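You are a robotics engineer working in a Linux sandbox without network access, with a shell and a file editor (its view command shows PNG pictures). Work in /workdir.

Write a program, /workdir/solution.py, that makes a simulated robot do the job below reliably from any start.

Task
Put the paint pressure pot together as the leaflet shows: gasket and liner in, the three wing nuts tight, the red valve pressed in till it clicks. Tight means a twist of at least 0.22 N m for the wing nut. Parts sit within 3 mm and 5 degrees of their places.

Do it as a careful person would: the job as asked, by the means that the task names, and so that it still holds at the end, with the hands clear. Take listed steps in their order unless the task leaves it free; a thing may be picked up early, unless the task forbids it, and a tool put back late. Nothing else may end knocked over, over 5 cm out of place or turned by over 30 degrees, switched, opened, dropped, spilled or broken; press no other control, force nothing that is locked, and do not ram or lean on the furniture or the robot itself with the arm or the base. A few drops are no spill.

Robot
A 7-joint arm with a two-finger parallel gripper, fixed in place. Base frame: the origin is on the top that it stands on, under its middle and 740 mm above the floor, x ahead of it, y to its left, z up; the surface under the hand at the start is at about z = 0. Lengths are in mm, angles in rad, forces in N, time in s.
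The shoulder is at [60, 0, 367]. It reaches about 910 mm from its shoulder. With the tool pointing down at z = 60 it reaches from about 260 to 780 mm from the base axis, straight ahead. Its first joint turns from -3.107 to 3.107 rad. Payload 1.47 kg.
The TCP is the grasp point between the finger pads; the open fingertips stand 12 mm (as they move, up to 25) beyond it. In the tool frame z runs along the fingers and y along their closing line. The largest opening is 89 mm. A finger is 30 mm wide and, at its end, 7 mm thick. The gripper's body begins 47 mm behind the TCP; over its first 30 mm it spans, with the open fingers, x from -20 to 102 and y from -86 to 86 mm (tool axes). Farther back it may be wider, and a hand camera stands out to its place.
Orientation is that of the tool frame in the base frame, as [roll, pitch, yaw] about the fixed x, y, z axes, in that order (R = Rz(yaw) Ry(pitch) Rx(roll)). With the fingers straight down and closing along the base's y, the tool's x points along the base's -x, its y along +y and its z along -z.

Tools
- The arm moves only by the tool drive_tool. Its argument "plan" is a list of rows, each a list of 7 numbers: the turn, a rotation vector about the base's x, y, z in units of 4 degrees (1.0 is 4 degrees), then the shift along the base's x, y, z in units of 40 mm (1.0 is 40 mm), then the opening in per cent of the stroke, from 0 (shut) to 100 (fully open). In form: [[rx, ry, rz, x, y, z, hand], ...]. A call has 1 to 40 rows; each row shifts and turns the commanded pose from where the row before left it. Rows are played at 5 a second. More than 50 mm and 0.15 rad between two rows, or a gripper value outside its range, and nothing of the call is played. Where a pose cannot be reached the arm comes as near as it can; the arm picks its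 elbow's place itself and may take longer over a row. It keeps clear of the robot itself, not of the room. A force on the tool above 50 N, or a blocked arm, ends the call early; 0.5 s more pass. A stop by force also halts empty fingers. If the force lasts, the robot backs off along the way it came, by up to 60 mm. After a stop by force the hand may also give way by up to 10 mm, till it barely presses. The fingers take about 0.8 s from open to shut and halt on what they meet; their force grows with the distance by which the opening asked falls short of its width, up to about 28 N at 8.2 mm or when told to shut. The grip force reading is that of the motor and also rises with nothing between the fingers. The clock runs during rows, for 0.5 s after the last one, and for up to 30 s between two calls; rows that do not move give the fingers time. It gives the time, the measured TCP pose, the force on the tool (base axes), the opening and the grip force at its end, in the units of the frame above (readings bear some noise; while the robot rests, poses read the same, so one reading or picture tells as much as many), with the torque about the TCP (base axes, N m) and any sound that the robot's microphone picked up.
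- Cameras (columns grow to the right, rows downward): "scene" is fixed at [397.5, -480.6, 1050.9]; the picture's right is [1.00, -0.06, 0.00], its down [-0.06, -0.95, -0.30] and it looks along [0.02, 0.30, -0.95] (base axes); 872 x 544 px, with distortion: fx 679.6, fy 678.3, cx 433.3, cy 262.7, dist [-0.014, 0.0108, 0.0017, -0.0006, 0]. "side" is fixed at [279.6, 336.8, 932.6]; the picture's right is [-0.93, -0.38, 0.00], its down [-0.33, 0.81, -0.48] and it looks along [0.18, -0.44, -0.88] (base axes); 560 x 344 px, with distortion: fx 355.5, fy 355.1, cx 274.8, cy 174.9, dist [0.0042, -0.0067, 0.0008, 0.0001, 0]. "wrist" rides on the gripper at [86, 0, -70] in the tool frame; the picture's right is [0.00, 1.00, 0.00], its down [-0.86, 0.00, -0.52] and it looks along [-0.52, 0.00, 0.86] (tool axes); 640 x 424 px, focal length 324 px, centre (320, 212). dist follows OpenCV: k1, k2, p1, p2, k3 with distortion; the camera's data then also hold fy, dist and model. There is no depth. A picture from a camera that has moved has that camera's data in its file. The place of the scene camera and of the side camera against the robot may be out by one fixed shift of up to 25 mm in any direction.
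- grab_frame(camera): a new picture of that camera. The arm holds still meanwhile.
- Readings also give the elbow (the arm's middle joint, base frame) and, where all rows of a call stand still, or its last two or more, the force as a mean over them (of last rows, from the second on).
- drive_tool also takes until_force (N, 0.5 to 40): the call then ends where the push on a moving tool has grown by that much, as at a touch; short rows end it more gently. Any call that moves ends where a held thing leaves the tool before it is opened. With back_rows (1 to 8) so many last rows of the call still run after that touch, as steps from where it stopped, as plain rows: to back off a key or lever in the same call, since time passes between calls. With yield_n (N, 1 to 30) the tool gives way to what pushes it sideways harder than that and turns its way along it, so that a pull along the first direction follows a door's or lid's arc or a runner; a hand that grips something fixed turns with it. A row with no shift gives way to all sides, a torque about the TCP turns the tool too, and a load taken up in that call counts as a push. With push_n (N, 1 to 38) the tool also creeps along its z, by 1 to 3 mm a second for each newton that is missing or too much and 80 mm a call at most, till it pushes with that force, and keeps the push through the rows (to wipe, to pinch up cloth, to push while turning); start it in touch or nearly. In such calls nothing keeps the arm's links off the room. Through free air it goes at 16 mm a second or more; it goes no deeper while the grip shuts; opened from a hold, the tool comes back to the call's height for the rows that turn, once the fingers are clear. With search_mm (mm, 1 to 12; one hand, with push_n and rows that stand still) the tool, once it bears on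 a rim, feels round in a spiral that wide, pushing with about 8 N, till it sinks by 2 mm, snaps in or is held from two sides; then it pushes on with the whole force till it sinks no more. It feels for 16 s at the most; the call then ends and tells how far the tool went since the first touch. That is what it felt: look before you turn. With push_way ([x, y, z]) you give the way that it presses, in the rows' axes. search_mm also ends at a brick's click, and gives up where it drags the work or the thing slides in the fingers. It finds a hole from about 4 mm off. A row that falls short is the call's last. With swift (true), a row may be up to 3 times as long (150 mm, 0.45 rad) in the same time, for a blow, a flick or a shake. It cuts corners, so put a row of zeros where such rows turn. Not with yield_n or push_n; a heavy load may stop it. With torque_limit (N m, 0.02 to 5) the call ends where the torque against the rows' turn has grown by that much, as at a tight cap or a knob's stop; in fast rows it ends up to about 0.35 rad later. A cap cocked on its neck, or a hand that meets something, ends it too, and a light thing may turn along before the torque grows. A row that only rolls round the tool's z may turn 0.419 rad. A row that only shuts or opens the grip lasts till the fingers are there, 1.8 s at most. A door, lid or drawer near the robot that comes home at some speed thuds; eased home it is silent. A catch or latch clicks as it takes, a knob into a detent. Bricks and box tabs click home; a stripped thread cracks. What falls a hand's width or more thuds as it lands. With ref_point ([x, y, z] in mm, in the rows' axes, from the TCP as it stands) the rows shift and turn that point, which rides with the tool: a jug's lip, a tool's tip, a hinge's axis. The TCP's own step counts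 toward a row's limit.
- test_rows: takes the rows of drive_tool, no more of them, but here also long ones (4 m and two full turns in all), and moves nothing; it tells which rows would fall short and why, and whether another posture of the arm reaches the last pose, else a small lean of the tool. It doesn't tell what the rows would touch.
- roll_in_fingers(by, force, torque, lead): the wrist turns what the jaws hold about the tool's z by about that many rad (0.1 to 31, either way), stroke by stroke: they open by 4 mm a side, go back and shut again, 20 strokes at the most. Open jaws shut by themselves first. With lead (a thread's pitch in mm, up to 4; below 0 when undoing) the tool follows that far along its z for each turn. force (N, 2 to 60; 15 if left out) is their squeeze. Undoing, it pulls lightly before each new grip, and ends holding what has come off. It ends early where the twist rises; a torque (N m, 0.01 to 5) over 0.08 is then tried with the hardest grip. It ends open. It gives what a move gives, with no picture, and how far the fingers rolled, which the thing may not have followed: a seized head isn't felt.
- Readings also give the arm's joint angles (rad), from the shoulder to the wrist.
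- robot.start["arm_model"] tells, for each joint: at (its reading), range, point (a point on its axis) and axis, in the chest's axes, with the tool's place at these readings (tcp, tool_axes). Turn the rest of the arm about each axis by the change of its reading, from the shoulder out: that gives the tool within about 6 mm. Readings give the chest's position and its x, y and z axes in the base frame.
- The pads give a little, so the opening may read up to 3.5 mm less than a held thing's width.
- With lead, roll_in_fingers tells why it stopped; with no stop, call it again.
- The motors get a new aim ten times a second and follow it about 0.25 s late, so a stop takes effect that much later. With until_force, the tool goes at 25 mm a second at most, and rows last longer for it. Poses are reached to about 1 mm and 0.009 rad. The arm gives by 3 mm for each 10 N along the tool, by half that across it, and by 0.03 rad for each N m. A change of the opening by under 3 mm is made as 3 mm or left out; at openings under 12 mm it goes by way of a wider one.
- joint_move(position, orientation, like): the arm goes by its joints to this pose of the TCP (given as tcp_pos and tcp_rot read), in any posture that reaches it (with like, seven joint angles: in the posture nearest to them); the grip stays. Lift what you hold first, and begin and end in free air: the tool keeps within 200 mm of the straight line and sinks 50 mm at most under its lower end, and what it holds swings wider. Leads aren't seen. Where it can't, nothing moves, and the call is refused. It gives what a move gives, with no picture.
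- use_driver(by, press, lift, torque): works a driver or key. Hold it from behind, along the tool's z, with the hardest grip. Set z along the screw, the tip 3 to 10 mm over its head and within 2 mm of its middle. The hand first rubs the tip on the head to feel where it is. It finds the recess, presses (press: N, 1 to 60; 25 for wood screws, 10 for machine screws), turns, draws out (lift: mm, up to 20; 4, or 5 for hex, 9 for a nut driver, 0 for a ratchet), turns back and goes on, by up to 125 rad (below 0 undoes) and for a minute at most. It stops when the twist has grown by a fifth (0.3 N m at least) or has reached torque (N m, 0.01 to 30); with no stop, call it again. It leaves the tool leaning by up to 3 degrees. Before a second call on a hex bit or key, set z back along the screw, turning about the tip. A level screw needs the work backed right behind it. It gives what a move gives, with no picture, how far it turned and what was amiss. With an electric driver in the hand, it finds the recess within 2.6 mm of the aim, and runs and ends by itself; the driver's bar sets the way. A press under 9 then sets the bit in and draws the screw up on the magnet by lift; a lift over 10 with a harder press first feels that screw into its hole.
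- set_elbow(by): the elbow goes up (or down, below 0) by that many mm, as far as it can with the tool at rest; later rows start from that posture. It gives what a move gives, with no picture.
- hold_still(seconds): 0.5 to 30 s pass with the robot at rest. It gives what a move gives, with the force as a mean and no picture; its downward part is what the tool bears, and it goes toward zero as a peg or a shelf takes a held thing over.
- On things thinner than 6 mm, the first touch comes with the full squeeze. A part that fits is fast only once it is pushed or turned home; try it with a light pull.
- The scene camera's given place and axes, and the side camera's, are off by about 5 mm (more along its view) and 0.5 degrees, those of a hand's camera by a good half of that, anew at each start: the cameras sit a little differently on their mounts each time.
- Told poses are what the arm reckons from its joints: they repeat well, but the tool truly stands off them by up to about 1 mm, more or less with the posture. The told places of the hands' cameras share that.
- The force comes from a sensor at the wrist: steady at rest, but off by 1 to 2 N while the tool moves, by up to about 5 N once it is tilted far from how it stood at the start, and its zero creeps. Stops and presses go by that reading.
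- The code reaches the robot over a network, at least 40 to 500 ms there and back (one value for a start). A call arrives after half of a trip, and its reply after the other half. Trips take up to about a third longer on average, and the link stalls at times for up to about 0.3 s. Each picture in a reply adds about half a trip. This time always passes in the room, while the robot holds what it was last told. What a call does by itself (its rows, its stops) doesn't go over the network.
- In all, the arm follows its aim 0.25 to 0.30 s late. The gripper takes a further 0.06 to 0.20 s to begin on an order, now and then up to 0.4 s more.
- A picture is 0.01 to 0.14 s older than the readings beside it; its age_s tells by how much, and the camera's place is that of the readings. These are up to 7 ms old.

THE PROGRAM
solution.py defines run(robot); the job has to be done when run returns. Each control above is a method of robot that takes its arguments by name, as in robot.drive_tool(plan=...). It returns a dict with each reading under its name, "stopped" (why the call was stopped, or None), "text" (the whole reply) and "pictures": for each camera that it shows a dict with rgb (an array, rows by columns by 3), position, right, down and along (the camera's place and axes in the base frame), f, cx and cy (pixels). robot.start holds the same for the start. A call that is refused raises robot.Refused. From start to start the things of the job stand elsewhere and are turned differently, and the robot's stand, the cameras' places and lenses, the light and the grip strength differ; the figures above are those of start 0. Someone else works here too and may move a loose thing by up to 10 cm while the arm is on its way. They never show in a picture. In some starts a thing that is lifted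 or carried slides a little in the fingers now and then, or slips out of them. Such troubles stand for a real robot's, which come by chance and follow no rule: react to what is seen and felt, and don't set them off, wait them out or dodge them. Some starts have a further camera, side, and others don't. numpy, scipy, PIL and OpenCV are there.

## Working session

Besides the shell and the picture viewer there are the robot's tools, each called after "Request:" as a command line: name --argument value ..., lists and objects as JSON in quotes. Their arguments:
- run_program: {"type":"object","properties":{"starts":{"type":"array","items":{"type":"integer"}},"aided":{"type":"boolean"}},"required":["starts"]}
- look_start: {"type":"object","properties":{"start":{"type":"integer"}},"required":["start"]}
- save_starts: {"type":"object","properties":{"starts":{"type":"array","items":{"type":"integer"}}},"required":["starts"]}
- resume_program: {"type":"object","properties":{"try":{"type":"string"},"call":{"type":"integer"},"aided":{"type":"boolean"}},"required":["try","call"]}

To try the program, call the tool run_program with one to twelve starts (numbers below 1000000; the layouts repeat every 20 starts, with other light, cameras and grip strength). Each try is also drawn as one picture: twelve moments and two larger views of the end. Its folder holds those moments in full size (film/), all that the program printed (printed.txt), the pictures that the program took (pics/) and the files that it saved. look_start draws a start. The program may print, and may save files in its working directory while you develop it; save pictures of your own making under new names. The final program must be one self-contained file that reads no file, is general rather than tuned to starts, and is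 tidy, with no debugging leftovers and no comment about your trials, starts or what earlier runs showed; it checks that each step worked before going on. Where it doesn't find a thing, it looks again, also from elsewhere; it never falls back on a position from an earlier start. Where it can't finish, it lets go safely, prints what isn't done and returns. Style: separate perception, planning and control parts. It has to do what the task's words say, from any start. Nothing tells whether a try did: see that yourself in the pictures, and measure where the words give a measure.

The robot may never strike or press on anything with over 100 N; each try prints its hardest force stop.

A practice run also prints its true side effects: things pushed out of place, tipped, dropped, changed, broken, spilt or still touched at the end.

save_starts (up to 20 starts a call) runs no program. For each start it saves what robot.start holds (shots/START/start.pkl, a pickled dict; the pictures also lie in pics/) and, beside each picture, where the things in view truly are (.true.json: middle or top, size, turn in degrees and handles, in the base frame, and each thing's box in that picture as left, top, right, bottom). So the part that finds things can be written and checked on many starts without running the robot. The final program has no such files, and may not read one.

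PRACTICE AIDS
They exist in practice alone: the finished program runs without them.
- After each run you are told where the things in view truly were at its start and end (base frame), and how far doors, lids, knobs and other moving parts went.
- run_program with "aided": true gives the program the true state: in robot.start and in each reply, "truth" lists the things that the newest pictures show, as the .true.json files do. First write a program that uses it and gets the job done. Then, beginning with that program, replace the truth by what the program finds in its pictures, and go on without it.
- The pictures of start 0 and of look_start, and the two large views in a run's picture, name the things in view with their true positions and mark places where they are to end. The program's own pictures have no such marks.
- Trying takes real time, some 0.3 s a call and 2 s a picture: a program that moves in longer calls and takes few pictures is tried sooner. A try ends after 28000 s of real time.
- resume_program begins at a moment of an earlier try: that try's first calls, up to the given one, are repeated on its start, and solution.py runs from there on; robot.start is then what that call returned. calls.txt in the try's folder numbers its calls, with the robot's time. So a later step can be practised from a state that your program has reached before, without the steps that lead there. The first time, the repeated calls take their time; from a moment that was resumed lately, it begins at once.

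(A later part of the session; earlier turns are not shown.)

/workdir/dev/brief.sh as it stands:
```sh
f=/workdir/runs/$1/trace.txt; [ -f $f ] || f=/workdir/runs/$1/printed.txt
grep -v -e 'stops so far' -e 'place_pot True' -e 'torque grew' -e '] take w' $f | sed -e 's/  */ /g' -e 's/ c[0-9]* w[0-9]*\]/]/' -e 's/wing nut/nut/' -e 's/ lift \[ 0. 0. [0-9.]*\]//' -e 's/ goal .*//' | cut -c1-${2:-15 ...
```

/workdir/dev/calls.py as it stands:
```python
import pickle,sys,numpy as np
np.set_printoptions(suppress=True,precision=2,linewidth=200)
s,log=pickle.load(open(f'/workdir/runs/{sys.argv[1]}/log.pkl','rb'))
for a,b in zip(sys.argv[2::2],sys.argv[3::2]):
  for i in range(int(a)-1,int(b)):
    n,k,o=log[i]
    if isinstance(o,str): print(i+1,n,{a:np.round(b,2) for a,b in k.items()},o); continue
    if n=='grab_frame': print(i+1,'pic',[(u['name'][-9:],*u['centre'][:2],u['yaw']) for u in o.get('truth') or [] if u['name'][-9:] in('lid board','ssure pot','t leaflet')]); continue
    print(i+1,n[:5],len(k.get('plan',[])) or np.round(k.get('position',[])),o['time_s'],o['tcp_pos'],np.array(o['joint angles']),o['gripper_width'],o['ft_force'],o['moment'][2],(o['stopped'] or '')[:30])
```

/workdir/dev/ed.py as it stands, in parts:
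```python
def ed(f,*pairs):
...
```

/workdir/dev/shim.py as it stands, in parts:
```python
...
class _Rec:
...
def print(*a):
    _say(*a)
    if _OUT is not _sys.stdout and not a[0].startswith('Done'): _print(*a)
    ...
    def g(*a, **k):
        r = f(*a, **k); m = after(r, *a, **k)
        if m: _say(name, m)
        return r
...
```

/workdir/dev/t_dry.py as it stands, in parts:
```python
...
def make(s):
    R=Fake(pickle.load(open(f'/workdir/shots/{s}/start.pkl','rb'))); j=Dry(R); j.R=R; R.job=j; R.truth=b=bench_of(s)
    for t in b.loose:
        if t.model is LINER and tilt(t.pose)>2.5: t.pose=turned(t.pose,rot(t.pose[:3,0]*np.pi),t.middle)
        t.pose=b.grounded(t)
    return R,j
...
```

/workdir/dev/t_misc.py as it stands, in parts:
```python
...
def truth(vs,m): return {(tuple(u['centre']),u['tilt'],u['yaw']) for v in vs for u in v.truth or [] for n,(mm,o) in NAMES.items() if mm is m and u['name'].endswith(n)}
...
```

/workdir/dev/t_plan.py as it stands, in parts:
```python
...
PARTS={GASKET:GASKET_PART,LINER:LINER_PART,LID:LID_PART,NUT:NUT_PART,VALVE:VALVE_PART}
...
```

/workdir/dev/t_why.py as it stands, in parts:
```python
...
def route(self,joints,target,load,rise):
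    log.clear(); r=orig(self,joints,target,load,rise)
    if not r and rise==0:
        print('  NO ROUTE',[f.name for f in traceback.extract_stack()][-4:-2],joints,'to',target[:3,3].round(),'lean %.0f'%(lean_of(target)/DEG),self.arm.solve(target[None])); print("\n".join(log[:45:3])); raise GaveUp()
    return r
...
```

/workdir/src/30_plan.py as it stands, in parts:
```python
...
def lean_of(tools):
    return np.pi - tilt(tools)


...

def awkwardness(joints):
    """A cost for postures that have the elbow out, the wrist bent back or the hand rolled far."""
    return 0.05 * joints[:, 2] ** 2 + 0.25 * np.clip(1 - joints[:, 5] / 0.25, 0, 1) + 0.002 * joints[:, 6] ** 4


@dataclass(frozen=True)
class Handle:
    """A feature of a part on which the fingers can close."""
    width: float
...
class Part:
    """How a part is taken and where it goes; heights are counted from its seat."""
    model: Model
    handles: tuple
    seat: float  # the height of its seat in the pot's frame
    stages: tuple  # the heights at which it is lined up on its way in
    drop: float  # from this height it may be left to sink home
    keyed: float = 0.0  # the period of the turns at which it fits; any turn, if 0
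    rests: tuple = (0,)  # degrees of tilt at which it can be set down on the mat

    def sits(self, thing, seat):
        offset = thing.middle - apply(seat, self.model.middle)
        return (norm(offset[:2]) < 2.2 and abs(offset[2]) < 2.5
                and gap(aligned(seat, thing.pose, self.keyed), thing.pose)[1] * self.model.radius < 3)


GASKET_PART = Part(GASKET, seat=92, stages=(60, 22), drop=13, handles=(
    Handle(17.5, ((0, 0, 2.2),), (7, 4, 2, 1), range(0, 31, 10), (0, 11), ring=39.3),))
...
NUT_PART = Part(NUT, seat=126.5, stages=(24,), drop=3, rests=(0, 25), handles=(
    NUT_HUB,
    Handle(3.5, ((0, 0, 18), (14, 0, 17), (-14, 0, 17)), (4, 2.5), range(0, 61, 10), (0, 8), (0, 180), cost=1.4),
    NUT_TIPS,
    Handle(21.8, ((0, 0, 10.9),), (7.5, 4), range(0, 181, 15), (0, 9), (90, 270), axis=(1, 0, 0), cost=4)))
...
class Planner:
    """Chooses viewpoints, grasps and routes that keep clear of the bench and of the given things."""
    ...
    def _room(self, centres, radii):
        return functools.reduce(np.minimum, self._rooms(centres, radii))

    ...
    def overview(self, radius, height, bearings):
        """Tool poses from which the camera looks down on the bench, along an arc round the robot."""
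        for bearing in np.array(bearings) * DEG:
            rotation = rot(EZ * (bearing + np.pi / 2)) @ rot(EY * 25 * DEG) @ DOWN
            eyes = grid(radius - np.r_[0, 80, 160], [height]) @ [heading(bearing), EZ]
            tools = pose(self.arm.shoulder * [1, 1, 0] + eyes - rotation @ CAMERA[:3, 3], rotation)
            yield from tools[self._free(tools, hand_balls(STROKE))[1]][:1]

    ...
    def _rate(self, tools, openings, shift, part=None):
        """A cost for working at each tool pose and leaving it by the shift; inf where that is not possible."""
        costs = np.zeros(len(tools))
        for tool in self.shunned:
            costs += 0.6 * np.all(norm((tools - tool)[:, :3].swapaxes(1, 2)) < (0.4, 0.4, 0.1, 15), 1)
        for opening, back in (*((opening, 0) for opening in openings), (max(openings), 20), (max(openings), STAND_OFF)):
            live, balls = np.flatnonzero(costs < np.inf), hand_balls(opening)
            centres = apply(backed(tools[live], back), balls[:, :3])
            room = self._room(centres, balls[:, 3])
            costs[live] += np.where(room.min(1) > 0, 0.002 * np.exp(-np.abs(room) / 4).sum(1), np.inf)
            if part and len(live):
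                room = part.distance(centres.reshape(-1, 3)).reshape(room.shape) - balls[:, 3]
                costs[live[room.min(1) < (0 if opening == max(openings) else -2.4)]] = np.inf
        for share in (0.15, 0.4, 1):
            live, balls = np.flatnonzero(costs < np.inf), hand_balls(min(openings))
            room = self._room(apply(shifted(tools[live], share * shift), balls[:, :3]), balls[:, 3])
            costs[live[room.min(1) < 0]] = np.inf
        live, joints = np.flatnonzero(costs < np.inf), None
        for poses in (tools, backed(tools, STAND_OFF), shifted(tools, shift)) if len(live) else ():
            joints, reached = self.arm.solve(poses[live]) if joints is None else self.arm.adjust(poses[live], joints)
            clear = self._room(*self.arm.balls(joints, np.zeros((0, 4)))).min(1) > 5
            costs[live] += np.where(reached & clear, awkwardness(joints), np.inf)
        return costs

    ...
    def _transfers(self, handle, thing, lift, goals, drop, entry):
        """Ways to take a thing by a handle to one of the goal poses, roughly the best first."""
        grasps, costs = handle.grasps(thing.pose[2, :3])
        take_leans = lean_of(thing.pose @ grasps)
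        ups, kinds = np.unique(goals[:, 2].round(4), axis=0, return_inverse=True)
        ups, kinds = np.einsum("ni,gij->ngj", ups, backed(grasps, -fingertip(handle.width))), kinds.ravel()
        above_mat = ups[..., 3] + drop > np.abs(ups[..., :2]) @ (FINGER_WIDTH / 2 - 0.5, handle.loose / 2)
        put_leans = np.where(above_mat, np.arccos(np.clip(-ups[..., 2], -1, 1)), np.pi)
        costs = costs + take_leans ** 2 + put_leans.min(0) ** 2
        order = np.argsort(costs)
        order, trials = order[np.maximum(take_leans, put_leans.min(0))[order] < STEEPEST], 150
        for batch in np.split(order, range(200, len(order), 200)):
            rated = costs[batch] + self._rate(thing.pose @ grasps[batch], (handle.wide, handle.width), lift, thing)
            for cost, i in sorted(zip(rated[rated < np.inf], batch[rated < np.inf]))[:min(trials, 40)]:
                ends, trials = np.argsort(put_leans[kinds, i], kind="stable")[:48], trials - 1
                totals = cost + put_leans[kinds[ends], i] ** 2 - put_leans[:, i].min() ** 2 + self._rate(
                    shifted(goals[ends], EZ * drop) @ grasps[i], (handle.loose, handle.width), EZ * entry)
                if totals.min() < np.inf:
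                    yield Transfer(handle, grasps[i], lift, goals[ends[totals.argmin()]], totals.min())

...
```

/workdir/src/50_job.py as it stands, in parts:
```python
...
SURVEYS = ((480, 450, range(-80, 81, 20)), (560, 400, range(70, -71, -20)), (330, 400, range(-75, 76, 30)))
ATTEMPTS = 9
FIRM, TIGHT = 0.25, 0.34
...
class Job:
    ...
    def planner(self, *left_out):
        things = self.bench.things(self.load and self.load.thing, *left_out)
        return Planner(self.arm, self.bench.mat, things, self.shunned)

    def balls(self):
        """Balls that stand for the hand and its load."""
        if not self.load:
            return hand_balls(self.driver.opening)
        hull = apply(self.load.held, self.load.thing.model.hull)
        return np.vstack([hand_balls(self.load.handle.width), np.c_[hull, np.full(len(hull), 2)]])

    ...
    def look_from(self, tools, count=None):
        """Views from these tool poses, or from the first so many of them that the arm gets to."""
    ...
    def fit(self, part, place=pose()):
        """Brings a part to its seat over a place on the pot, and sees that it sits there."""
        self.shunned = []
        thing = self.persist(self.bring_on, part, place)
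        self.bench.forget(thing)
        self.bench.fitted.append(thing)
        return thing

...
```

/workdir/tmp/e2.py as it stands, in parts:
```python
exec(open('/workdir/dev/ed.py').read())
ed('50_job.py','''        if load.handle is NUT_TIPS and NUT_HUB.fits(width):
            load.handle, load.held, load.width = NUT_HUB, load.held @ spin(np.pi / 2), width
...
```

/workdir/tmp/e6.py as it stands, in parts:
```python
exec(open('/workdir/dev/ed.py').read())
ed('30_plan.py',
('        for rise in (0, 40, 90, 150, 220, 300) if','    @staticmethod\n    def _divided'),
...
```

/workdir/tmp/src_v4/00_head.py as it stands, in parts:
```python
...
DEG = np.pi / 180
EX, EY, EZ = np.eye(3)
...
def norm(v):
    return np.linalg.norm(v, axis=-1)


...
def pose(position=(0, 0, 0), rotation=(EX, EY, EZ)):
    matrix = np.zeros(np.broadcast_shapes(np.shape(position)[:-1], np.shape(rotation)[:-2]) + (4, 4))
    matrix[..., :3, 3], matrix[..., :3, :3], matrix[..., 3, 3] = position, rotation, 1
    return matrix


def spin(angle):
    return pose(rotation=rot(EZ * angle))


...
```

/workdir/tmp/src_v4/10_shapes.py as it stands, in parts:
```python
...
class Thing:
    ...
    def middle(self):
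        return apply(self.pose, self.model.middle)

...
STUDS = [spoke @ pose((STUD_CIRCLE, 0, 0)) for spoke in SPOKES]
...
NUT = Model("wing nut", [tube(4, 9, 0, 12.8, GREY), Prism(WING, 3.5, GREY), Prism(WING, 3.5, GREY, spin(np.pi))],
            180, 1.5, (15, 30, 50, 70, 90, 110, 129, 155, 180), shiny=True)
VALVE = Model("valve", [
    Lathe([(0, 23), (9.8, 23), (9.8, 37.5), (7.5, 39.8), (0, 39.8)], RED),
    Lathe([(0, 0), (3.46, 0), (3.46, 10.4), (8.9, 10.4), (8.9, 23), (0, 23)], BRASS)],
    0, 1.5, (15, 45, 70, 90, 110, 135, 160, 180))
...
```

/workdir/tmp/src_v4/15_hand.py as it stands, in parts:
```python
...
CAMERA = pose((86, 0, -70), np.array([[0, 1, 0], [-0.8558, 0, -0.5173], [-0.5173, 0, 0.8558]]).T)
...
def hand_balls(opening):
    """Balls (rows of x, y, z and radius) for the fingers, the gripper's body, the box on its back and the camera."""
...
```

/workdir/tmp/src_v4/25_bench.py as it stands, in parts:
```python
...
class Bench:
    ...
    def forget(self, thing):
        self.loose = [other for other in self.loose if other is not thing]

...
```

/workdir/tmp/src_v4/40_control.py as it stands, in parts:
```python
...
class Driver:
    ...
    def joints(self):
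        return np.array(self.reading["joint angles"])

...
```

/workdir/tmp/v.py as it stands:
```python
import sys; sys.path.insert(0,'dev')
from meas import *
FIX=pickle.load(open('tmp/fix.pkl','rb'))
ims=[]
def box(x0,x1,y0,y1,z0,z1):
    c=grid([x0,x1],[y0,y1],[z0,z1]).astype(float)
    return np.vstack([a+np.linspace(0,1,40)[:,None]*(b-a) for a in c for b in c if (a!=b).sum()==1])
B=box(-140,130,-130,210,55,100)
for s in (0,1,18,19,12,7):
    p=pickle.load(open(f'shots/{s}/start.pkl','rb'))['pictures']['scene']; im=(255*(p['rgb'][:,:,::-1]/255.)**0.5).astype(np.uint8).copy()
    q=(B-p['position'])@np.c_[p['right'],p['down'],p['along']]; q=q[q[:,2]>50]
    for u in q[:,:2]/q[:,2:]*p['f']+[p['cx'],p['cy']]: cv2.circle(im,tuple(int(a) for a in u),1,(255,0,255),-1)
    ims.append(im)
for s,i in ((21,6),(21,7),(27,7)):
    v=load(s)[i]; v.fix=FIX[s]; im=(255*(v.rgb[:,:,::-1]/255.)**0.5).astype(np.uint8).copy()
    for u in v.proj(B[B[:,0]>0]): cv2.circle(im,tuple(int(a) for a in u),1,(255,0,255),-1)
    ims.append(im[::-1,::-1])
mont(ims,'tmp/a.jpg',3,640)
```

```bash
cd /workdir; sh dev/brief.sh 027_start67 170 | grep -n -B14 -A10 "Trying again" | cut -d- -f2- | cut -c1-170; echo ------; sh dev/brief.sh 027_start81 170 | sed -n '/Done: the liner/,/Done: the wing/p' | grep -v tighten | head -90
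```

```text
[62 124s] to_seat w58 cost 0.03 lean 0/0 tipz 73.0
[72 141s] see_in_hand d [ 0.5 -0.1 0.5] r [-0.1 -0.1 -2.8] w56.7 liner [469.1 136. 152.3] T0.1 Y-55 s0.83 | err [0.2 1. 0. ] T0 Y-138.0
[75 146s] see_in_hand d [ 0.1 -0.1 -0.3] r [-0. -0. -1.6] w56.7 liner [468.5 135.9 108. ] T0.1 Y-54 s0.85 | err [ 0.6 0.9 -0.3] T0 Y-138.0
[77 154s] move False left [ 0.1 -0.2 9.9] F [-0.2, 0.2, 0.9]
[84 162s] place 2v liner [468.8 135.5 18. ] T0.0 Y-65 s0.92 | err [ 0.8 1.5 -0.3] T0 Y-139.0
[84 162s] Done: the liner.
[89 171s] place 2v lid [775. 288.3 48.6] T56.8 Y-5 s0.55 | err [0.1 2.6 1.7] T57 Y144.0
[94 188s] place 4v lid [774.8 288.1 46. ] T56.9 Y-0 s0.69 | err [ 0.7 1.8 -0.5] T57 Y144.0
[94 188s] to_seat w26 cost 2.31 lean 30/70 tipz 41.8
[102 215s] REFUSED joint_move it found no way there; nothing moved
[105 227s] REFUSED joint_move it found no way there; nothing moved
[108 241s] place_pot False 1v pot [468.4 136. -0. ] T0.0 Y107 s0.85 | err [ 0.4 1. -0. ] T0 Y-13.0
[116 253s] place_pot False 2v pot [468.4 136.2 -0. ] T0.0 Y107 s0.85 | err [ 0.4 1.2 -0. ] T0 Y-13.0
[132 277s] place_pot False 4v pot [468.4 136.2 -0. ] T0.0 Y107 s0.85 | err [ 0.4 1.2 -0. ] T0 Y-13.0
39:[132 277s] Trying again: the pot is not where it was.
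[138 291s] see_in_hand d [ 0.8 -0.3 3.9] r [ 0.3 -1. 0.1] w25.5 lid [ 344.7 -116.3 81.4] T55.5 Y104 s0.10 | err [ 3.3 -3.4 6.1] T41 Y-117.0
[140 296s] move False left [ 0.6 -0.5 23.4] F [-0.1, 0.3, -2.1]
[149 308s] place 2v lid [ 345.6 -106.6 39.7] T55.9 Y26 s0.69 | err [1. 0.8 0.4] T56 Y-114.0
[154 327s] place 4v lid [ 345.8 -106.7 39.7] T55.9 Y26 s0.74 | err [1.3 0.8 0.4] T56 Y-114.0
[154 327s] to_seat w26 cost 0.78 lean 28/30 tipz 28.9
[164 360s] place_pot False 1v pot [468.4 136.2 -0. ] T0.0 Y107 s0.85 | err [ 0.4 1.2 -0. ] T0 Y-13.0
[174 377s] see_in_hand d [-0.2 -0. 0.5] r [-0.2 0.1 0.1] w25.5 lid [468.5 136.2 216. ] T0.1 Y107 s0.84 | err [-0.2 1. -0.1] T0 Y-13.0
[174 377s] place_pot False 1v pot [468.6 136.1 0. ] T0.0 Y107 s0.85 | err [0.5 1.1 0. ] T0 Y-13.0
[177 383s] see_in_hand d [-0.5 -0.3 0.1] r [-0.1 0. 0. ] w25.5 lid [468.8 136. 144.5] T0.1 Y107 s0.84 | err [ 0. 0.7 -0.5] T0 Y-13.0
[177 383s] place_pot False 1v pot [468.6 136.1 0. ] T0.0 Y107 s0.85 | err [0.5 1.1 0. ] T0 Y-13.0
------
[88 143s] Done: the liner.
[92 149s] place 2v lid [ 608.9 -208.7 77.7] T0.0 Y16 s0.78 | err [-0.1 -0.9 -0.3] T0 Y136.0
[92 149s] to_seat w26 cost 0.00 lean 0/0 tipz 27.0
[95 154s] still_there NO
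[95 154s] Trying again: the lid has moved.
[102 162s] place 2v lid [ 637.9 -195.8 56.1] T134.2 Y-25 s0.67 | err [-0.7 -1.1 -0.2] T134 Y-158.0
[106 178s] place 4v lid [ 638. -195.8 56.1] T134.0 Y-25 s0.68 | err [-0.7 -1.1 -0.2] T134 Y-158.0
[106 178s] to_seat w21 cost 6.05 lean 54/80 tipz 10.1
[111 190s] still_there NO
[111 190s] Trying again: the lid has moved.
[119 201s] place 2v lid [ 637.9 -195.6 56.2] T134.0 Y-25 s0.75 | err [-0.7 -1. -0.1] T134 Y-158.0
[123 212s] place 4v lid [ 637.9 -195.6 56.3] T134.0 Y-25 s0.66 | err [-0.8 -1. -0.1] T134 Y-158.0
[123 212s] to_seat w21 cost 6.10 lean 56/80 tipz 10.1
[128 228s] move False left [0.1 4.4 2.3] F [1.4, 1.3, 1.7]
[129 229s] move False left [1.1 2.7 2.4] F [0.9, 1.8, 2.6]
[129 229s] Trying again: the fingers did not get round the lid.
[137 239s] place 2v lid [ 637.4 -198.3 56.1] T134.3 Y-25 s0.74 | err [-0.3 -1.6 -0.2] T134 Y-157.0
[141 251s] place 4v lid [ 637.5 -198.3 56.1] T134.3 Y-25 s0.66 | err [-0.2 -1.5 -0.2] T134 Y-157.0
[141 251s] to_seat w21 cost 6.73 lean 56/80 tipz 10.1
[146 266s] move False left [0.5 4.4 2.5] F [1.6, 1.2, 1.8]
[147 268s] move False left [0.5 2.9 1.9] F [1.4, 1.4, 1.8]
[147 268s] Trying again: the fingers did not get round the lid.
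[155 278s] place 2v lid [ 637. -201.5 56. ] T134.7 Y-24 s0.73 | err [-0.7 -1.7 -0.4] T135 Y-156.0
[159 289s] place 4v lid [ 637. -201.4 56. ] T134.7 Y-24 s0.66 | err [-0.7 -1.6 -0.3] T135 Y-156.0
[159 289s] to_seat NONE
[159 289s] to_mat w21 cost 3.82 lean 35/44 tipz 11.9
[172 327s] see_in_hand d [-0.5 0.2 0.8] r [-1. -1. 0.6] w20.8 lid [285.7 423.5 84.1] T55.6 Y-15 s0.60 | err [ 0.1 -1.7 -0.1] T56 Y120.0
[174 332s] move False left [ 0.3 -0.1 9.4] F [-0.8, -1.9, -1.8]
[182 344s] place 2v lid [281.6 427.9 39.8] T55.3 Y120 s0.67 | err [ 0.6 -0.7 0.3] T55 Y120.0
[186 354s] place 4v lid [281.6 427.9 39.7] T55.4 Y120 s0.67 | err [ 0.7 -0.7 0.3] T55 Y120.0
[186 354s] to_seat w26 cost 1.06 lean 15/40 tipz 34.1
[198 383s] place_pot False 1v pot [394.6 -89.4 -0. ] T0.0 Y38 s0.82 | err [-0.4 -1.4 -0. ] T0 Y38.0
[209 397s] see_in_hand d [-0.5 0.8 0.7] r [-1.1 0.3 -0.3] w25.5 lid [394.1 -90.5 216.3] T0.5 Y-81 s0.70 | err [ 0. -0.9 -0.6] T0 Y-81.0
[209 397s] place_pot False 1v pot [394.6 -89.5 -0. ] T0.0 Y38 s0.82 | err [-0.4 -1.5 -0. ] T0 Y38.0
[212 402s] see_in_hand d [-0.1 -0. 0.2] r [ 0.1 -0. 0. ] w25.5 lid [394.4 -89.7 144.8] T0.3 Y-82 s0.70 | err [-0.7 -1.2 -0.2] T0 Y-82.0
[212 402s] place_pot False 1v pot [394.6 -89.5 -0. ] T0.0 Y38 s0.82 | err [-0.4 -1.5 -0. ] T0 Y38.0
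[214 408s] move False left [-0.3 0. 2.7] F [0.2, 0.1, -1.8]
[221 417s] place 2v lid [394.5 -89.6 96.7] T0.0 Y-82 s0.75 | err [-0.6 -1.1 -0.3] T0 Y-82.0
[221 417s] Done: the lid.
[226 425s] place 2v nut [ 526.3 -372.4 0. ] T0.0 Y25 s0.77 | err [-0.7 -1.4 -0.4] T0 Y-155.0
[226 425s] to_seat w18 cost 0.16 lean 0/0 tipz 2.5
[236 440s] see_in_hand d [0.5 0.5 0.7] r [ 1.1 -0.4 -0.5] w16.9 nut [358.3 -44.2 149.6] T1.1 Y-6 s0.49 | err [-0.7 -0.4 -0.8] T0 Y-178.0
[238 446s] move False left [0.4 0.3 1.7] F [0.0, 0.1, 0.4]
[245 453s] place 2v nut [358.3 -43.9 126. ] T0.0 Y-179 s0.70 | err [-0.7 -0.9 -0.4] T0 Y-179.0
[249 461s] place 2v nut [358.3 -43.8 125.9] T0.0 Y-179 s0.77 | err [-0.7 -0.8 -0.5] T0 Y-179.0
[269 536s] place 2v nut [358.3 -43.8 119.4] T0.0 Y85 s0.73 | err [ 0.3 -0.8 -0. ] T0 Y86.0
[274 544s] place 2v nut [ 495.2 -337.9 0. ] T0.0 Y54 s0.69 | err [-0.8 -0.9 -0.4] T0 Y-126.0
[274 544s] to_seat w18 cost 0.17 lean 0/0 tipz 2.5
[284 560s] see_in_hand d [0.3 0.5 0.3] r [ 0.2 -0.3 0.6] w17.2 nut [ 373.5 -143.7 150.5] T0.3 Y143 s0.70 | err [ 0.5 -0.8 0.1] T0 Y-37.0
[286 565s] move False left [0.3 0.4 2.4] F [0.2, -0.1, 0.2]
[293 573s] place 2v nut [ 372.8 -143. 125.9] T0.0 Y140 s0.74 | err [-0.2 -1. -0.5] T0 Y-40.0
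[297 580s] place 2v nut [ 372.7 -143.1 126. ] T0.0 Y141 s0.77 | err [-0.3 -1.1 -0.4] T0 Y-40.0
[318 658s] place 2v nut [ 372.8 -143.2 119.5] T0.0 Y154 s0.68 | err [-0.2 -1.2 0.1] T0 Y155.0
[326 671s] place 2v nut [273.4 -43.7 0. ] T0.0 Y168 s0.78 | err [-0.6 -1.7 -0.4] T0 Y-13.0
[326 671s] to_seat w18 cost 1.23 lean 10/10 tipz 3.6
[330 683s] REFUSED joint_move it found no way there; nothing moved
[332 693s] ! drive_tool ["out of reach, approached as far as the arm can: row 4 (row 4: the arm would meet the robot's body; short by 4.0 mm and 0.035 rad)"]
[334 694s] REFUSED joint_move it found no way there; nothing moved
[337 702s] move True left [ 0.4 -0.1 2.4] F [0.1, 0.4, -0.3]
[339 704s] ! drive_tool ['stopped in row 2: the held thing left the tool; the commanded pose is now the measured one']
[339 704s] move False left [ 0.3 0.2 -14.1] F [0.3, 0.2, -0.5]
[339 704s] Trying again: the nut slipped out of the fingers.
[344 712s] REFUSED joint_move it found no way there; nothing moved
[345 719s] ! drive_tool ["out of reach, approached as far as the arm can: row 25 (row 25: the arm would meet the robot's body; short by 3.0 mm and 0.017 rad)"]
[355 731s] place 2v nut [268.9 -40.8 0. ] T0.0 Y19 s0.73 | err [-0.1 -0.8 -0.4] T0 Y19.0
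[355 731s] to_seat w18 cost 0.57 lean 10/10 tipz 2.6
[360 742s] Trying again: the arm finds no clear way.
[361 775s] move False left [0.4 0.1 0.4] F [-0.7, -0.1, -0.7]
[376 797s] place 2v nut [269.4 -40.3 0. ] T0.0 Y17 s0.76 | err [ 0.4 -1.3 -0.4] T0 Y17.0
[376 797s] to_seat w18 cost 0.93 lean 10/10 tipz 4.0
[387 817s] see_in_hand d [-0.4 0.7 -0.6] r [-0.7 -0.9 1. ] w17.2 nut [450.5 -81.4 150.8] T1.0 Y157 s0.69 | err [-0.3 -1.4 0.4] T0 Y158.0
[389 821s] move False left [0.2 0.1 3.3] F [-0.4, -0.1, -0.2]
[396 829s] place 2v nut [451.5 -81. 126.1] T0.0 Y156 s0.75 | err [-0.5 -1. -0.3] T0 Y156.0
[396 829s] to_seat w18 cost 0.09 lean 0/0 tipz 2.5
[402 842s] move False left [ -0.7 0.7 -42.1] F [-1.3, 2.1, -0.9]
[405 845s] Trying again: the nut is caught on something.
[412 853s] place 2v nut [451.1 -81.1 125.9] T0.0 Y161 s0.76 | err [ 0.1 -1.1 -0.5] T0 Y162.0
[416 860s] place 2v nut [451.1 -80.8 125.9] T0.0 Y161 s0.71 | err [ 0.1 -0.8 -0.5] T0 Y162.0
[437 939s] place 2v nut [451.1 -80.9 119.4] T0.0 Y-162 s0.70 | err [ 0.1 -0.9 0. ] T0 Y18.0
[441 946s] place 2v nut [357.9 -43.6 119.3] T0.0 Y85 s0.74 | err [-0.1 -0.6 -0.1] T0 Y86.0
[470 1003s] place 2v nut [ 372.5 -143.3 119.5] T0.0 Y155 s0.71 | err [-0.5 -1.3 0.1] T0 Y155.0
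[501 1054s] place 2v nut [451.2 -80.9 119.5] T0.0 Y18 s0.67 | err [ 0.2 -0.9 0.1] T0 Y18.0
[530 1105s] place 2v nut [357.9 -43.9 118.4] T0.0 Y100 s0.71 | err [-0.1 -0.9 -0. ] T0 Y101.0
[543 1128s] place 2v nut [ 372.2 -143.2 118.7] T0.0 Y133 s0.69 | err [ 0.2 -1.2 0.3] T0 Y-46.0
[559 1156s] place 2v nut [451.1 -81.3 118.5] T0.0 Y116 s0.69 | err [ 0.1 -1.3 0.1] T0 Y117.0
[569 1175s] Done: the nuts.
[575 1184s] place 2v valve [ 368.6 -255.9 0. ] T0.0 Y4 s0.76 | err [-0.4 -0.9 0. ] T0 Y70.0
[575 1184s] to_seat w20 cost 0.03 lean 0/0 tipz 21.0
[585 1200s] see_in_hand d [-0.5 0.4 0.9] r [ 0.2 -0.6 -0.4] w20.0 valve [393.1 -89.8 161.5] T0.7 Y39 s0.76 | err [ 0.2 -1. 0.5] T0 Y104.0
[587 1204s] move False left [-0. -0.1 10.4] F [-0.6, 0.4, -1.3]
```

```bash
cd /workdir; cat dev/v.py | head -20; python3 dev/v.py 027_start67 108 116 132 138 164 177; cp tmp/a.jpg tmp/b.jpg;  python3 dev/v.py 027_start81 106 111 326; python3 -c "
import cv2,numpy as np
a,b=cv2.imread('tmp/b.jpg'),cv2.imread('tmp/a.jpg'); print(a.shape,b.shape); cv2.imwrite('tmp/a.jpg',np.vstack([a,cv2.resize(b,(a.shape[1],b.shape[0]*a.shape[1]//b.shape[1]))]))"; python3 dev/calls.py 027_start81 327 346 356 362 | cut -c1-150
```

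```text
import sys; sys.path.insert(0,'/workdir/dev')
from data import *
run=sys.argv[1]; cam=runcam(run); ns=[int(a) for a in sys.argv[2:]]
ns=[min(picnums(run),key=lambda k:abs(k-n)) for n in ns]
mont([picfiles(run)[n] for n in ns],'/workdir/tmp/a.jpg',3,520,[str(n) for n in ns])
(688, 1560, 3) (344, 1560, 3)
327 drive 1 677.1 [254.4, -79.4, 93.0] [-0.64 -0.01 -0.07  2.93  0.89  0.64 -0.5 ] 35.6 [-0.8, -1.1, -0.7] -0.01 
328 joint [254. -79. 122.] 680.2 [254.6, -79.1, 122.0] [-0.67 -0.17 -0.08  2.97  0.73  0.72 -0.34] 35.6 [-0.4, -1.1, -0.3] 0.01 
329 joint [ 264. -204.  130.] 682.6 [264.1, -203.1, 129.6] [-1.15 -0.18  0.41  2.96 -0.7   0.26 -0.79] 35.6 [0.6, 0.7, 0.0] 0.0 
330 joint_move {'position': array([248.96, -74.02, 112.77]), 'like': array([-1.65, -0.21,  0.91,  2.97, -2.11, -0.24, -1.25]), 'orientation': array([3
331 drive 40 691.4 [276.5, -100.5, 117.6] [-1.59 -0.23  0.85  3.   -1.75 -0.18 -1.31] 35.6 [0.3, 0.4, -0.6] 0.0 
332 drive 8 692.8 [267.3, -90.8, 115.7] [-1.68 -0.24  0.93  2.99 -1.87 -0.23 -1.32] 35.6 [0.3, 0.6, -0.5] 0.0 
333 joint [263. -48. 102.] 694.3 [263.2, -47.0, 102.1] [-1.07 -0.06  0.49  2.95 -2.23 -0.1  -1.  ] 35.6 [0.3, 0.4, -0.2] 0.01 
334 joint_move {'position': array([255.95, -34.64,  72.77]), 'like': array([-0.53,  0.1 ,  0.11,  2.9 , -2.44,  0.03, -0.64]), 'orientation': array([3
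335 drive 19 698.8 [256.9, -34.5, 75.8] [-0.94  0.08  0.47  2.93 -2.32  0.05 -0.81] 35.6 [0.3, 0.5, -0.5] 0.0 
336 pic [('ssure pot', 394.0, -88.0, 38.0), ('t leaflet', 588.0, 178.0, -38.0), ('lid board', 618.0, -146.0, -44.0)]
337 drive 3 701.6 [263.3, -38.3, 30.9] [-0.96  0.37  0.49  2.84 -2.47  0.26 -0.7 ] 35.6 [0.1, 0.4, -0.3] 0.01 
338 drive 1 702.8 [263.3, -38.3, 31.0] [-0.96  0.37  0.49  2.84 -2.47  0.26 -0.7 ] 17.2 [0.1, 0.4, -0.2] 0.01 
339 drive 3 704.4 [263.6, -38.1, 58.9] [-0.94  0.2   0.47  2.88 -2.38  0.13 -0.76] 0.0 [0.3, 0.2, -0.5] 0.01 stopped in row 2: the held thi
340 drive 1 705.7 [263.3, -38.2, 58.7] [-0.94  0.2   0.47  2.88 -2.38  0.13 -0.76] 9.9 [0.2, 0.4, -0.6] 0.01 
341 drive 3 708.1 [256.5, -35.0, 102.8] [ 1.38  0.06 -1.51  2.82 -3.08 -0.15  0.3 ] 9.9 [-0.1, 0.5, -0.4] 0.01 
342 joint [261.  59. 117.] 710.7 [261.4, 59.2, 117.0] [ 0.66 -0.12 -0.58  2.88 -2.9  -0.12  0.75] 9.9 [0.2, -0.2, -0.6] 0.03 
343 joint [284.  79. 145.] 712.5 [283.8, 79.8, 144.1] [-0.05 -0.31  0.22  2.96 -2.51 -0.09  0.87] 9.9 [0.1, -0.2, -0.5] 0.03 
344 joint_move {'position': array([268.35,  18.93, 117.29]), 'like': array([-0.77, -0.5 ,  1.13,  3.01, -2.31, -0.06,  1.27]), 'orientation': array([2
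345 drive 30 718.7 [277.1, 36.8, 127.2] [-0.21 -0.43  0.34  3.16 -1.85  0.1   0.45] 9.9 [0.3, 0.6, -0.1] -0.03 
346 joint [372.  44. 168.] 720.1 [371.7, 44.2, 167.6] [-0.21 -0.31  0.54  2.94 -1.45  0.39  0.94] 9.9 [0.9, 0.4, 0.5] -0.05 
356 drive 1 734.4 [268.8, -87.5, 91.0] [-0.65  0.04 -0.05  2.88  0.9   0.64  1.6 ] 36.4 [-0.9, -0.9, -0.7] -0.02 
357 joint [259. -47.  72.] 736.4 [259.6, -46.9, 71.7] [-0.02  0.06  0.03  2.96  1.9   0.09  0.67] 36.4 [-0.2, 0.0, -0.8] 0.02 
358 drive 3 738.8 [266.2, -42.5, 27.2] [ 0.08  0.34 -0.14  2.8   2.34  0.2   0.17] 36.4 [-0.2, 0.1, -0.7] 0.02 
359 drive 1 740.2 [266.0, -42.3, 27.6] [ 0.08  0.34 -0.13  2.8   2.33  0.2   0.18] 17.2 [-0.3, 0.7, 1.1] 0.01 
360 drive 3 742.5 [265.6, -41.9, 69.7] [-0.03  0.09  0.06  2.94  1.94  0.09  0.65] 17.2 [-0.2, 0.0, -1.1] 0.02 
361 drive 3 775.2 [266.0, -41.8, 27.6] [ 0.08  0.34 -0.13  2.8   2.34  0.2   0.17] 17.2 [-0.7, -0.1, -0.7] 0.02 stopped in row 3: the force on
362 drive 1 776.2 [266.0, -41.7, 27.6] [ 0.08  0.34 -0.13  2.8   2.34  0.2   0.17] 27.3 [-0.5, 0.0, -0.9] 0.02 
```

View /workdir/tmp/a.jpg

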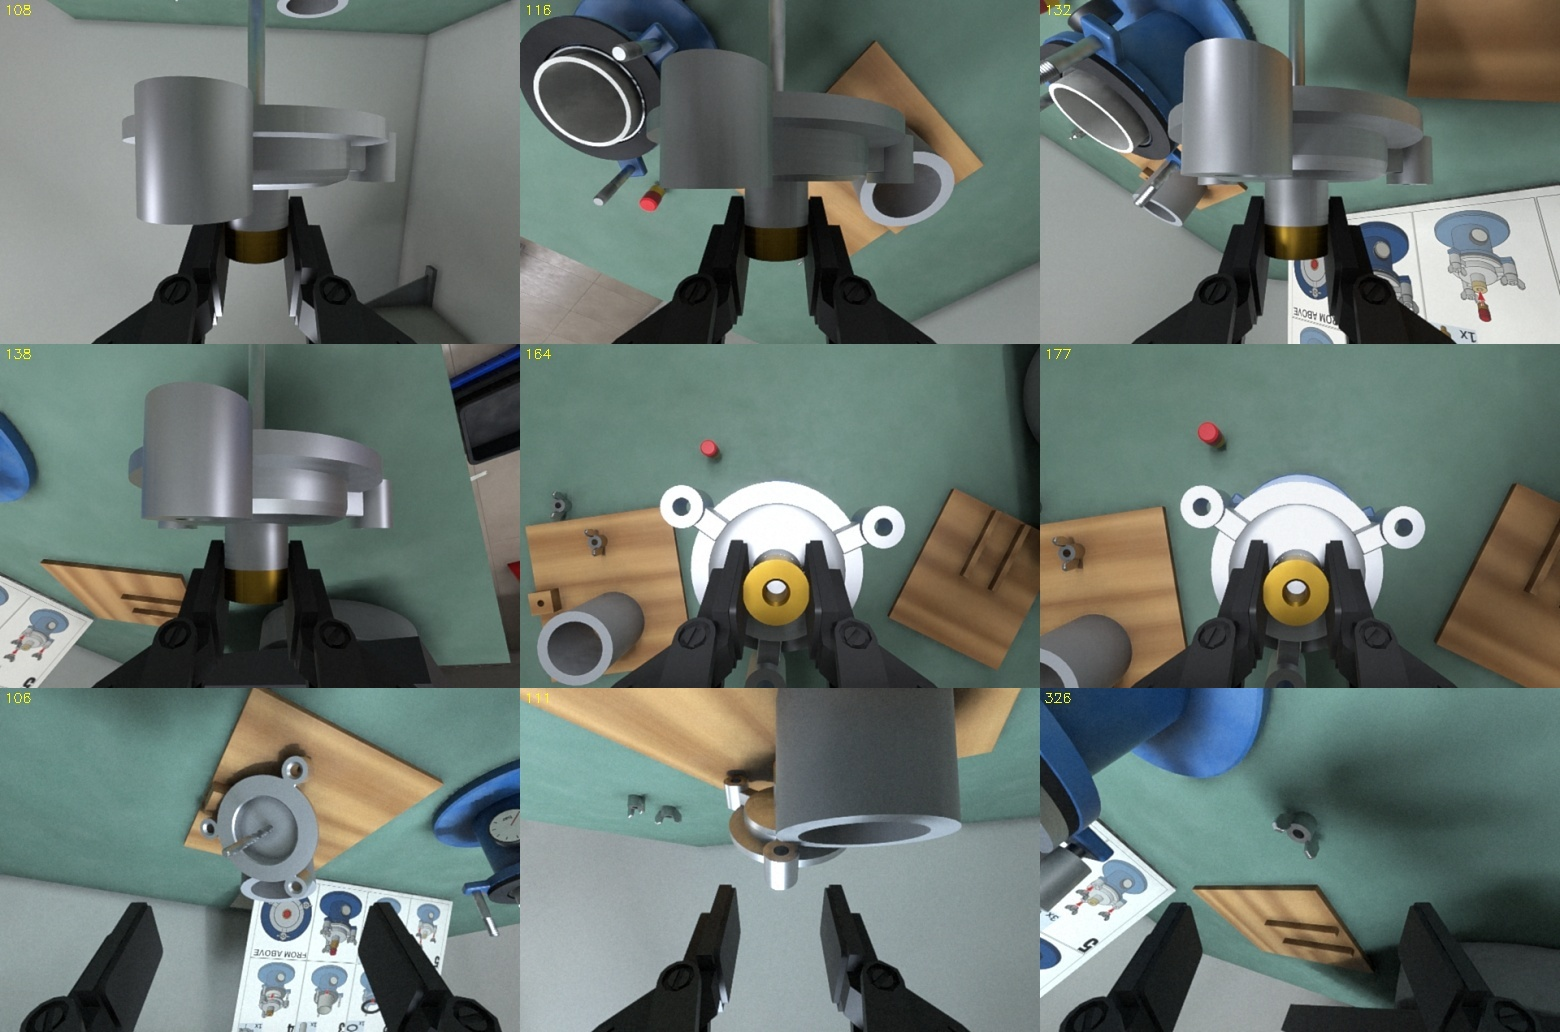

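```bash
cd /workdir && python3 - <<'E'
exec(open('dev/ed.py').read())
ed('30_plan.py',
('def awkwardness','@dataclass(frozen=True)\nclass Handle'),
'''def awkwardness(joints):
    """A cost for postures that have the elbow out, the wrist turned over, straight or bent back, or the hand rolled far."""
    _, _, swivel, _, turn, bend, roll = joints.T
    return (0.05 * swivel ** 2 + 0.01 * turn ** 4 + np.interp(bend, (-1, -0.3, 0, 0.3), (0.3, 0.1, 0.4, 0))
            + 0.002 * roll ** 4)


'''.replace('the wrist turned over, straight or bent back, or the hand rolled far','the wrist flipped, straight or bent back, or the hand rolled'),
'''costs[live[room.min(1) < (0 if opening == max(openings) else -2.4)]] = np.inf
''','''costs[live[room.min(1) < (0 if opening == max(openings) else -2.4)]] = np.inf
                costs[live] += 0.4 * np.clip(3 - room.min(1), 0, 3) * (opening == max(openings))
''',
'''        put_leans = np.where(above_mat, np.arccos(np.clip(-ups[..., 2], -1, 1)), np.pi)
        costs = costs + take_leans ** 2 + put_leans.min(0) ** 2
''','''        put_leans = np.where(above_mat, np.arccos(np.clip(-ups[..., 2], -1, 1)), np.pi)
        put_costs = put_leans ** 2 + np.clip(1 + 2 * ups[..., :3] @ CAMERA[:3, 2], 0, 2)  # the camera is to look down
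        costs = costs + take_leans ** 2 + put_costs.min(0)
''',
'np.argsort(put_leans[kinds, i], kind','np.argsort(put_costs[kinds, i], kind',
'put_leans[kinds[ends], i] ** 2 - put_leans[:, i].min() ** 2 + self','put_costs[kinds[ends], i] - put_costs[:, i].min() + self',
'''    rests: tuple = (0,)  # degrees of tilt at which it can be set down on the mat
''','''    rests: tuple = (0,)  # degrees of tilt at which it can be set down on the mat
    play: float = 3.5  # how far aside of its seat it may seem to be when it sits at the right height
''','norm(offset[:2]) < 2.2','norm(offset[:2]) < self.play','drop=13, handles','drop=13, play=2.2, handles')
ed('50_job.py','ATTEMPTS = 9','ATTEMPTS = 14')
E
awk 'length>120' src/*.py; cd dev; cat > t_near.py <<'E'
from t_dry import *
import io,contextlib
R,j=make(21); P=Planner(j.arm,R.truth.mat,R.truth.fixtures[:1])
if sys.argv[1]=='0':
  for q,w in (([-1.68,-0.24,0.93,2.99,-1.87,-0.23,-1.32],36),([-0.21,-0.43,0.34,3.16,-1.85,0.1,0.45],10),([-1.65,-0.21,0.91,2.97,-2.11,-0.24,-1.25],36),([-0.53,0.1,0.11,2.9,-2.44,0.03,-0.64],36),([-0.77,-0.5,1.13,3.01,-2.31,-0.06,1.27],10)):
    c,r=j.arm.balls(np.array([q]),hand_balls(w)); room=P._room(c,r)[0]; print(room[:5],room[5:].min(),r[5:][room[5:].argmin()])
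for yaw in range(int(sys.argv[1]),180,30):
    R,j=make(21); b=j.bench=R.truth; R.step='x'; j.look_from(j.planner().overview(450,430,[0])); R.n=R.dq=0; k=0
    t=min((t for t in b.loose if t.model is NUT),key=lambda t:t.middle[0]); t.pose=pose((274-6*(yaw%45==0),-42,0))@spin(yaw*DEG)
    st=sorted(STUDS,key=lambda s:(b.pot.pose@s)[0,3])
    for u in list(b.loose):
        if u is not t and u.model is not VALVE:
            u.pose=b.pot.pose@(st[k]@spin(yaw) if u.model is NUT else pose())@pose(EZ*(PARTS[u.model].seat-7.5*(u.model is NUT))); k+=u.model is NUT; b.forget(u); b.fitted.append(u)
    Q=[]; jm=R.joint_move
    def f(**k): Q.append(k['like']); return jm(**k)
    R.joint_move=f; g=j.driver.grip; G=[]
    def grip(o): g(o); o==0 and G.append((R.q.round(1),round(lean_of(R.T)/DEG),R.obj))
    j.driver.grip=grip; t0=time.time()
    try: j.fit(NUT_PART,st[2])
    except GaveUp: print('STOP')
    Q=np.array(Q); print(yaw,R.n,'%.0frad'%R.dq,R.worst[:2],R.top[0],G,'j3 %.1f j4 %.2f j5 %.1f'%tuple(abs(Q[:,2:5]).max(0)),R.notes,'%.0fs'%(time.time()-t0),flush=True)
E
(python3 t_near.py 0 > ../tmp/o1 2>&1 & python3 t_near.py 15 > ../tmp/o2 2>&1; wait); cat ../tmp/o1 ../tmp/o2 | sed 's/array//; s/  */ /g'
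```

```text
[143.87 194.45 84.64 55.75 56.34] 23.786803642258796 32.0
[ 56.19 136.66 72.09 20.31 27.15] 29.962072956690577 46.0
[146.16 190.31 86.62 59.95 45.68] 5.023979187011719 32.0
[206.89 151.04 71.03 65.86 36.38] 0.6007118225097656 32.0
[ 16.59 131.92 82.15 51.38 22.97] 26.732998038588832 46.0
0 11 9rad (4.7, 'pot') 162 [(([-0.3, 0.3, 0. , 2.8, 1.3, 0.3, 0. ]), 20, 36.6)] j3 0.0 j4 2.93 j5 0.9 ['wing nut:w37 c1.3 20/20'] 12s
30 11 10rad (8.2, 'lid') 166 [(([-0.2, 0.3, -0. , 2.8, 2.1, 0.4, -0. ]), 20, 18)] j3 0.0 j4 2.99 j5 1.8 [] 9s
60 11 9rad (9.5, 'lid') 161 [(([-0.3, 0.3, 0. , 2.8, 1.6, 0.3, -0. ]), 20, 18)] j3 0.0 j4 2.95 j5 1.1 [] 8s
90 13 9rad (6.1, 'wing nut') 210 [(([-0.3, 0.3, 0.1, 2.8, 1. , 0.3, 0. ]), 20, 18)] j3 0.0 j4 2.96 j5 0.9 [] 6s
Trying again: the arm finds no clear way.
120 23 17rad (12.5, 'lid') 168 [(([-0.2, 0.3, 0. , 2.8, -2. , 0.4, 0. ]), 20, 18), (array([ 0.1, 0.3, -0. , 2.9, -1.8, 0.5, 0.1]), 30, 18)] j3 0.1 j4 3.00 j5 1.6 [] 66s
150 15 15rad (10.7, 'wing nut') 197 [(([-0.5, 0.3, 0.3, 2.9, 0.2, 0.1, -2.8]), 10, 18)] j3 0.0 j4 3.00 j5 0.9 [] 7s
15 13 10rad (11.1, 'wing nut') 198 [(([ 0. , 0.3, -0.3, 2.9, -0.7, 0.1, 3. ]), 10, 18)] j3 0.1 j4 3.01 j5 0.9 [] 6s
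Trying again: the arm finds no clear way.
45 19 13rad (10.6, 'lid') 164 [(([-0.2, 0.3, -0. , 2.8, 1.9, 0.4, -0. ]), 20, 18)] j3 0.0 j4 3.00 j5 1.4 [] 29s
75 13 9rad (9.1, 'lid') 201 [(([-0.1, 0.3, 0. , 2.8, 1.6, 0.2, -0.1]), 10, 18)] j3 0.0 j4 2.99 j5 0.9 [] 10s
Trying again: the arm finds no clear way.
105 21 14rad (4.4, 'wing nut') 198 [(([-0.1, 0.3, 0. , 2.8, 1.6, 0.2, -0.1]), 10, 18), (array([-0.3, 0.3, 0. , 2.8, 1.3, 0.3, 0. ]), 20, 18)] j3 0.2 j4 3.02 j5 0.9 [] 53s
135 15 16rad (3.5, 'lid') 192 [(([-0.5, 0.3, 0.2, 2.8, 0.6, 0.3, -3. ]), 20, 18)] j3 0.1 j4 3.01 j5 0.9 [] 7s
165 11 9rad (5.7, 'lid') 163 [(([-0.3, 0.3, 0. , 2.8, 1.5, 0.3, 0. ]), 20, 36.6)] j3 0.0 j4 2.96 j5 1.1 ['wing nut:w37 c1.4 20/20'] 11s
```

```bash
cd /workdir/dev; sed -e 's/^from t_dry import \*/import sys; A=sys.argv[1]; sys.argv=sys.argv[:1]\nfrom t_why import */' -e 's/for yaw in range(int(sys.argv\[1\]),180,30)/for yaw in [int(A)]/' -e "s/sys.argv\[1\]=='0'/0/" t_near.py > t_near2.py; sed -i 's/log\[:45:3\]/log[:46:5]/' t_why.py; (python3 t_near2.py 120 > ../tmp/o1 2>&1 & python3 t_near2.py 45 > ../tmp/o2 2>&1; wait); cat ../tmp/o1 ../tmp/o2 | sed 's/array//; s/  */ /g' | cut -c1-200
```

```text
 NO ROUTE ['insert', 'bring_over'] [-0.17 0.04 -0. 2.97 -1.65 0.32 -0.37] to [452. -80. 180.] lean 20 (([[-0.15, 0.24, -0. , 2.16, -0.11, 1.07, -0.22]]), array([ True]))
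 obst 19(10 planes) i 6/62 at [299. -63. 101.] room -5.0 ends [17.4 20. ] ball [345. -39. 126.] r5 q [-0.1 -0.1 -0.1 3. -1.5 0.4 -0.6] top 209
 obst 19(10 planes) i 6/62 at [299. -63. 101.] room -5.0 ends [17.4 20. ] ball [345. -39. 126.] r5 q [-0.1 -0.1 -0.1 3. -1.5 0.4 -0.6] top 209
 obst 19(10 planes) i 6/62 at [299. -63. 101.] room -5.0 ends [17.4 20. ] ball [345. -39. 126.] r5 q [-0.1 -0.1 -0.1 3. -1.5 0.4 -0.6] top 209
 obst 19(10 planes) i 6/62 at [299. -63. 101.] room -5.0 ends [17.4 20. ] ball [345. -39. 126.] r5 q [-0.1 -0.1 -0.1 3. -1.5 0.4 -0.6] top 209
 obst 19(10 planes) i 6/62 at [299. -63. 101.] room -5.0 ends [17.4 20. ] ball [345. -39. 126.] r5 q [-0.1 -0.1 -0.1 3. -1.5 0.4 -0.6] top 209
 obst 19(10 planes) i 14/53 at [ 354. -104. 101.] room -14.2 ends [17.4 20. ] ball [352. -19. 150.] r32 q [-0.2 0.1 -0. 2.8 -1.2 0.5 -0.3] top 180
 obst 19(10 planes) i 16/73 at [340. -67. 120.] room -5.3 ends [17.4 20. ] ball [353. -42. 128.] r3 q [-0.1 -0.1 0. 2.9 -1.2 0.4 -0.8] top 186
 obst 19(10 planes) i 14/53 at [ 354. -104. 101.] room -14.2 ends [17.4 20. ] ball [352. -19. 150.] r32 q [-0.2 0.1 -0. 2.8 -1.2 0.5 -0.3] top 180
 obst 19(10 planes) i 12/68 at [313. -32. 109.] room 0.6 ends [17.4 20. ] ball [342. -32. 131.] r3 q [ 0. -0.1 0. 3. -1.3 0.5 -0.6] top 196
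 obst 19(10 planes) i 14/53 at [ 354. -104. 101.] room -14.2 ends [17.4 20. ] ball [352. -19. 150.] r32 q [-0.2 0.1 -0. 2.8 -1.2 0.5 -0.3] top 180
STOP
120 10 8rad (15.5, 'lid') 0 [(([-0.2, 0.3, 0. , 2.8, -2. , 0.4, 0. ]), 20, 18)] j3 0.1 j4 3.00 j5 1.6 [] 33s
 NO ROUTE ['take', 'take'] [-0.71 0.03 0. 2.9 0.89 0.64 1.6 ] to [270. -40. 73.] lean 10 (([[-0.23, 0.02, 0.01, 3.01, -0.61, 0.26, -0.4 ]]), array([ True]))
 obst 15(10 planes) i 55/68 at [260. -64. 74.] room -29.8 ends [20. 11.8] ball [363. -40. 138.] r32 q [-0.3 0. 0. 3. -0.3 0.3 -0. ] top 91
 obst 15(10 planes) i 55/68 at [260. -64. 74.] room -29.8 ends [20. 11.8] ball [363. -40. 138.] r32 q [-0.3 0. 0. 3. -0.3 0.3 -0. ] top 91
 obst 15(10 planes) i 55/68 at [260. -64. 74.] room -29.8 ends [20. 11.8] ball [363. -40. 138.] r32 q [-0.3 0. 0. 3. -0.3 0.3 -0. ] top 91
 obst 15(10 planes) i 55/68 at [260. -64. 74.] room -29.8 ends [20. 11.8] ball [363. -40. 138.] r32 q [-0.3 0. 0. 3. -0.3 0.3 -0. ] top 91
 obst 15(10 planes) i 55/68 at [260. -64. 74.] room -29.8 ends [20. 11.8] ball [363. -40. 138.] r32 q [-0.3 0. 0. 3. -0.3 0.3 -0. ] top 91
 obst 15(10 planes) i 55/68 at [260. -64. 74.] room -29.8 ends [20. 11.8] ball [363. -40. 138.] r32 q [-0.3 0. 0. 3. -0.3 0.3 -0. ] top 91
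 obst 15(10 planes) i 55/68 at [260. -64. 74.] room -29.8 ends [20. 11.8] ball [363. -40. 138.] r32 q [-0.3 0. 0. 3. -0.3 0.3 -0. ] top 91
 obst 15(10 planes) i 55/68 at [260. -64. 74.] room -29.8 ends [20. 11.8] ball [363. -40. 138.] r32 q [-0.3 0. 0. 3. -0.3 0.3 -0. ] top 91
 obst 15(10 planes) i 55/68 at [260. -64. 74.] room -29.8 ends [20. 11.8] ball [363. -40. 138.] r32 q [-0.3 0. 0. 3. -0.3 0.3 -0. ] top 91
 obst 15(10 planes) i 55/68 at [260. -64. 74.] room -29.8 ends [20. 11.8] ball [363. -40. 138.] r32 q [-0.3 0. 0. 3. -0.3 0.3 -0. ] top 91
STOP
45 6 4rad (22.1, "robot's foot") 0 [] j3 0.0 j4 2.93 j5 0.9 [] 23s
```

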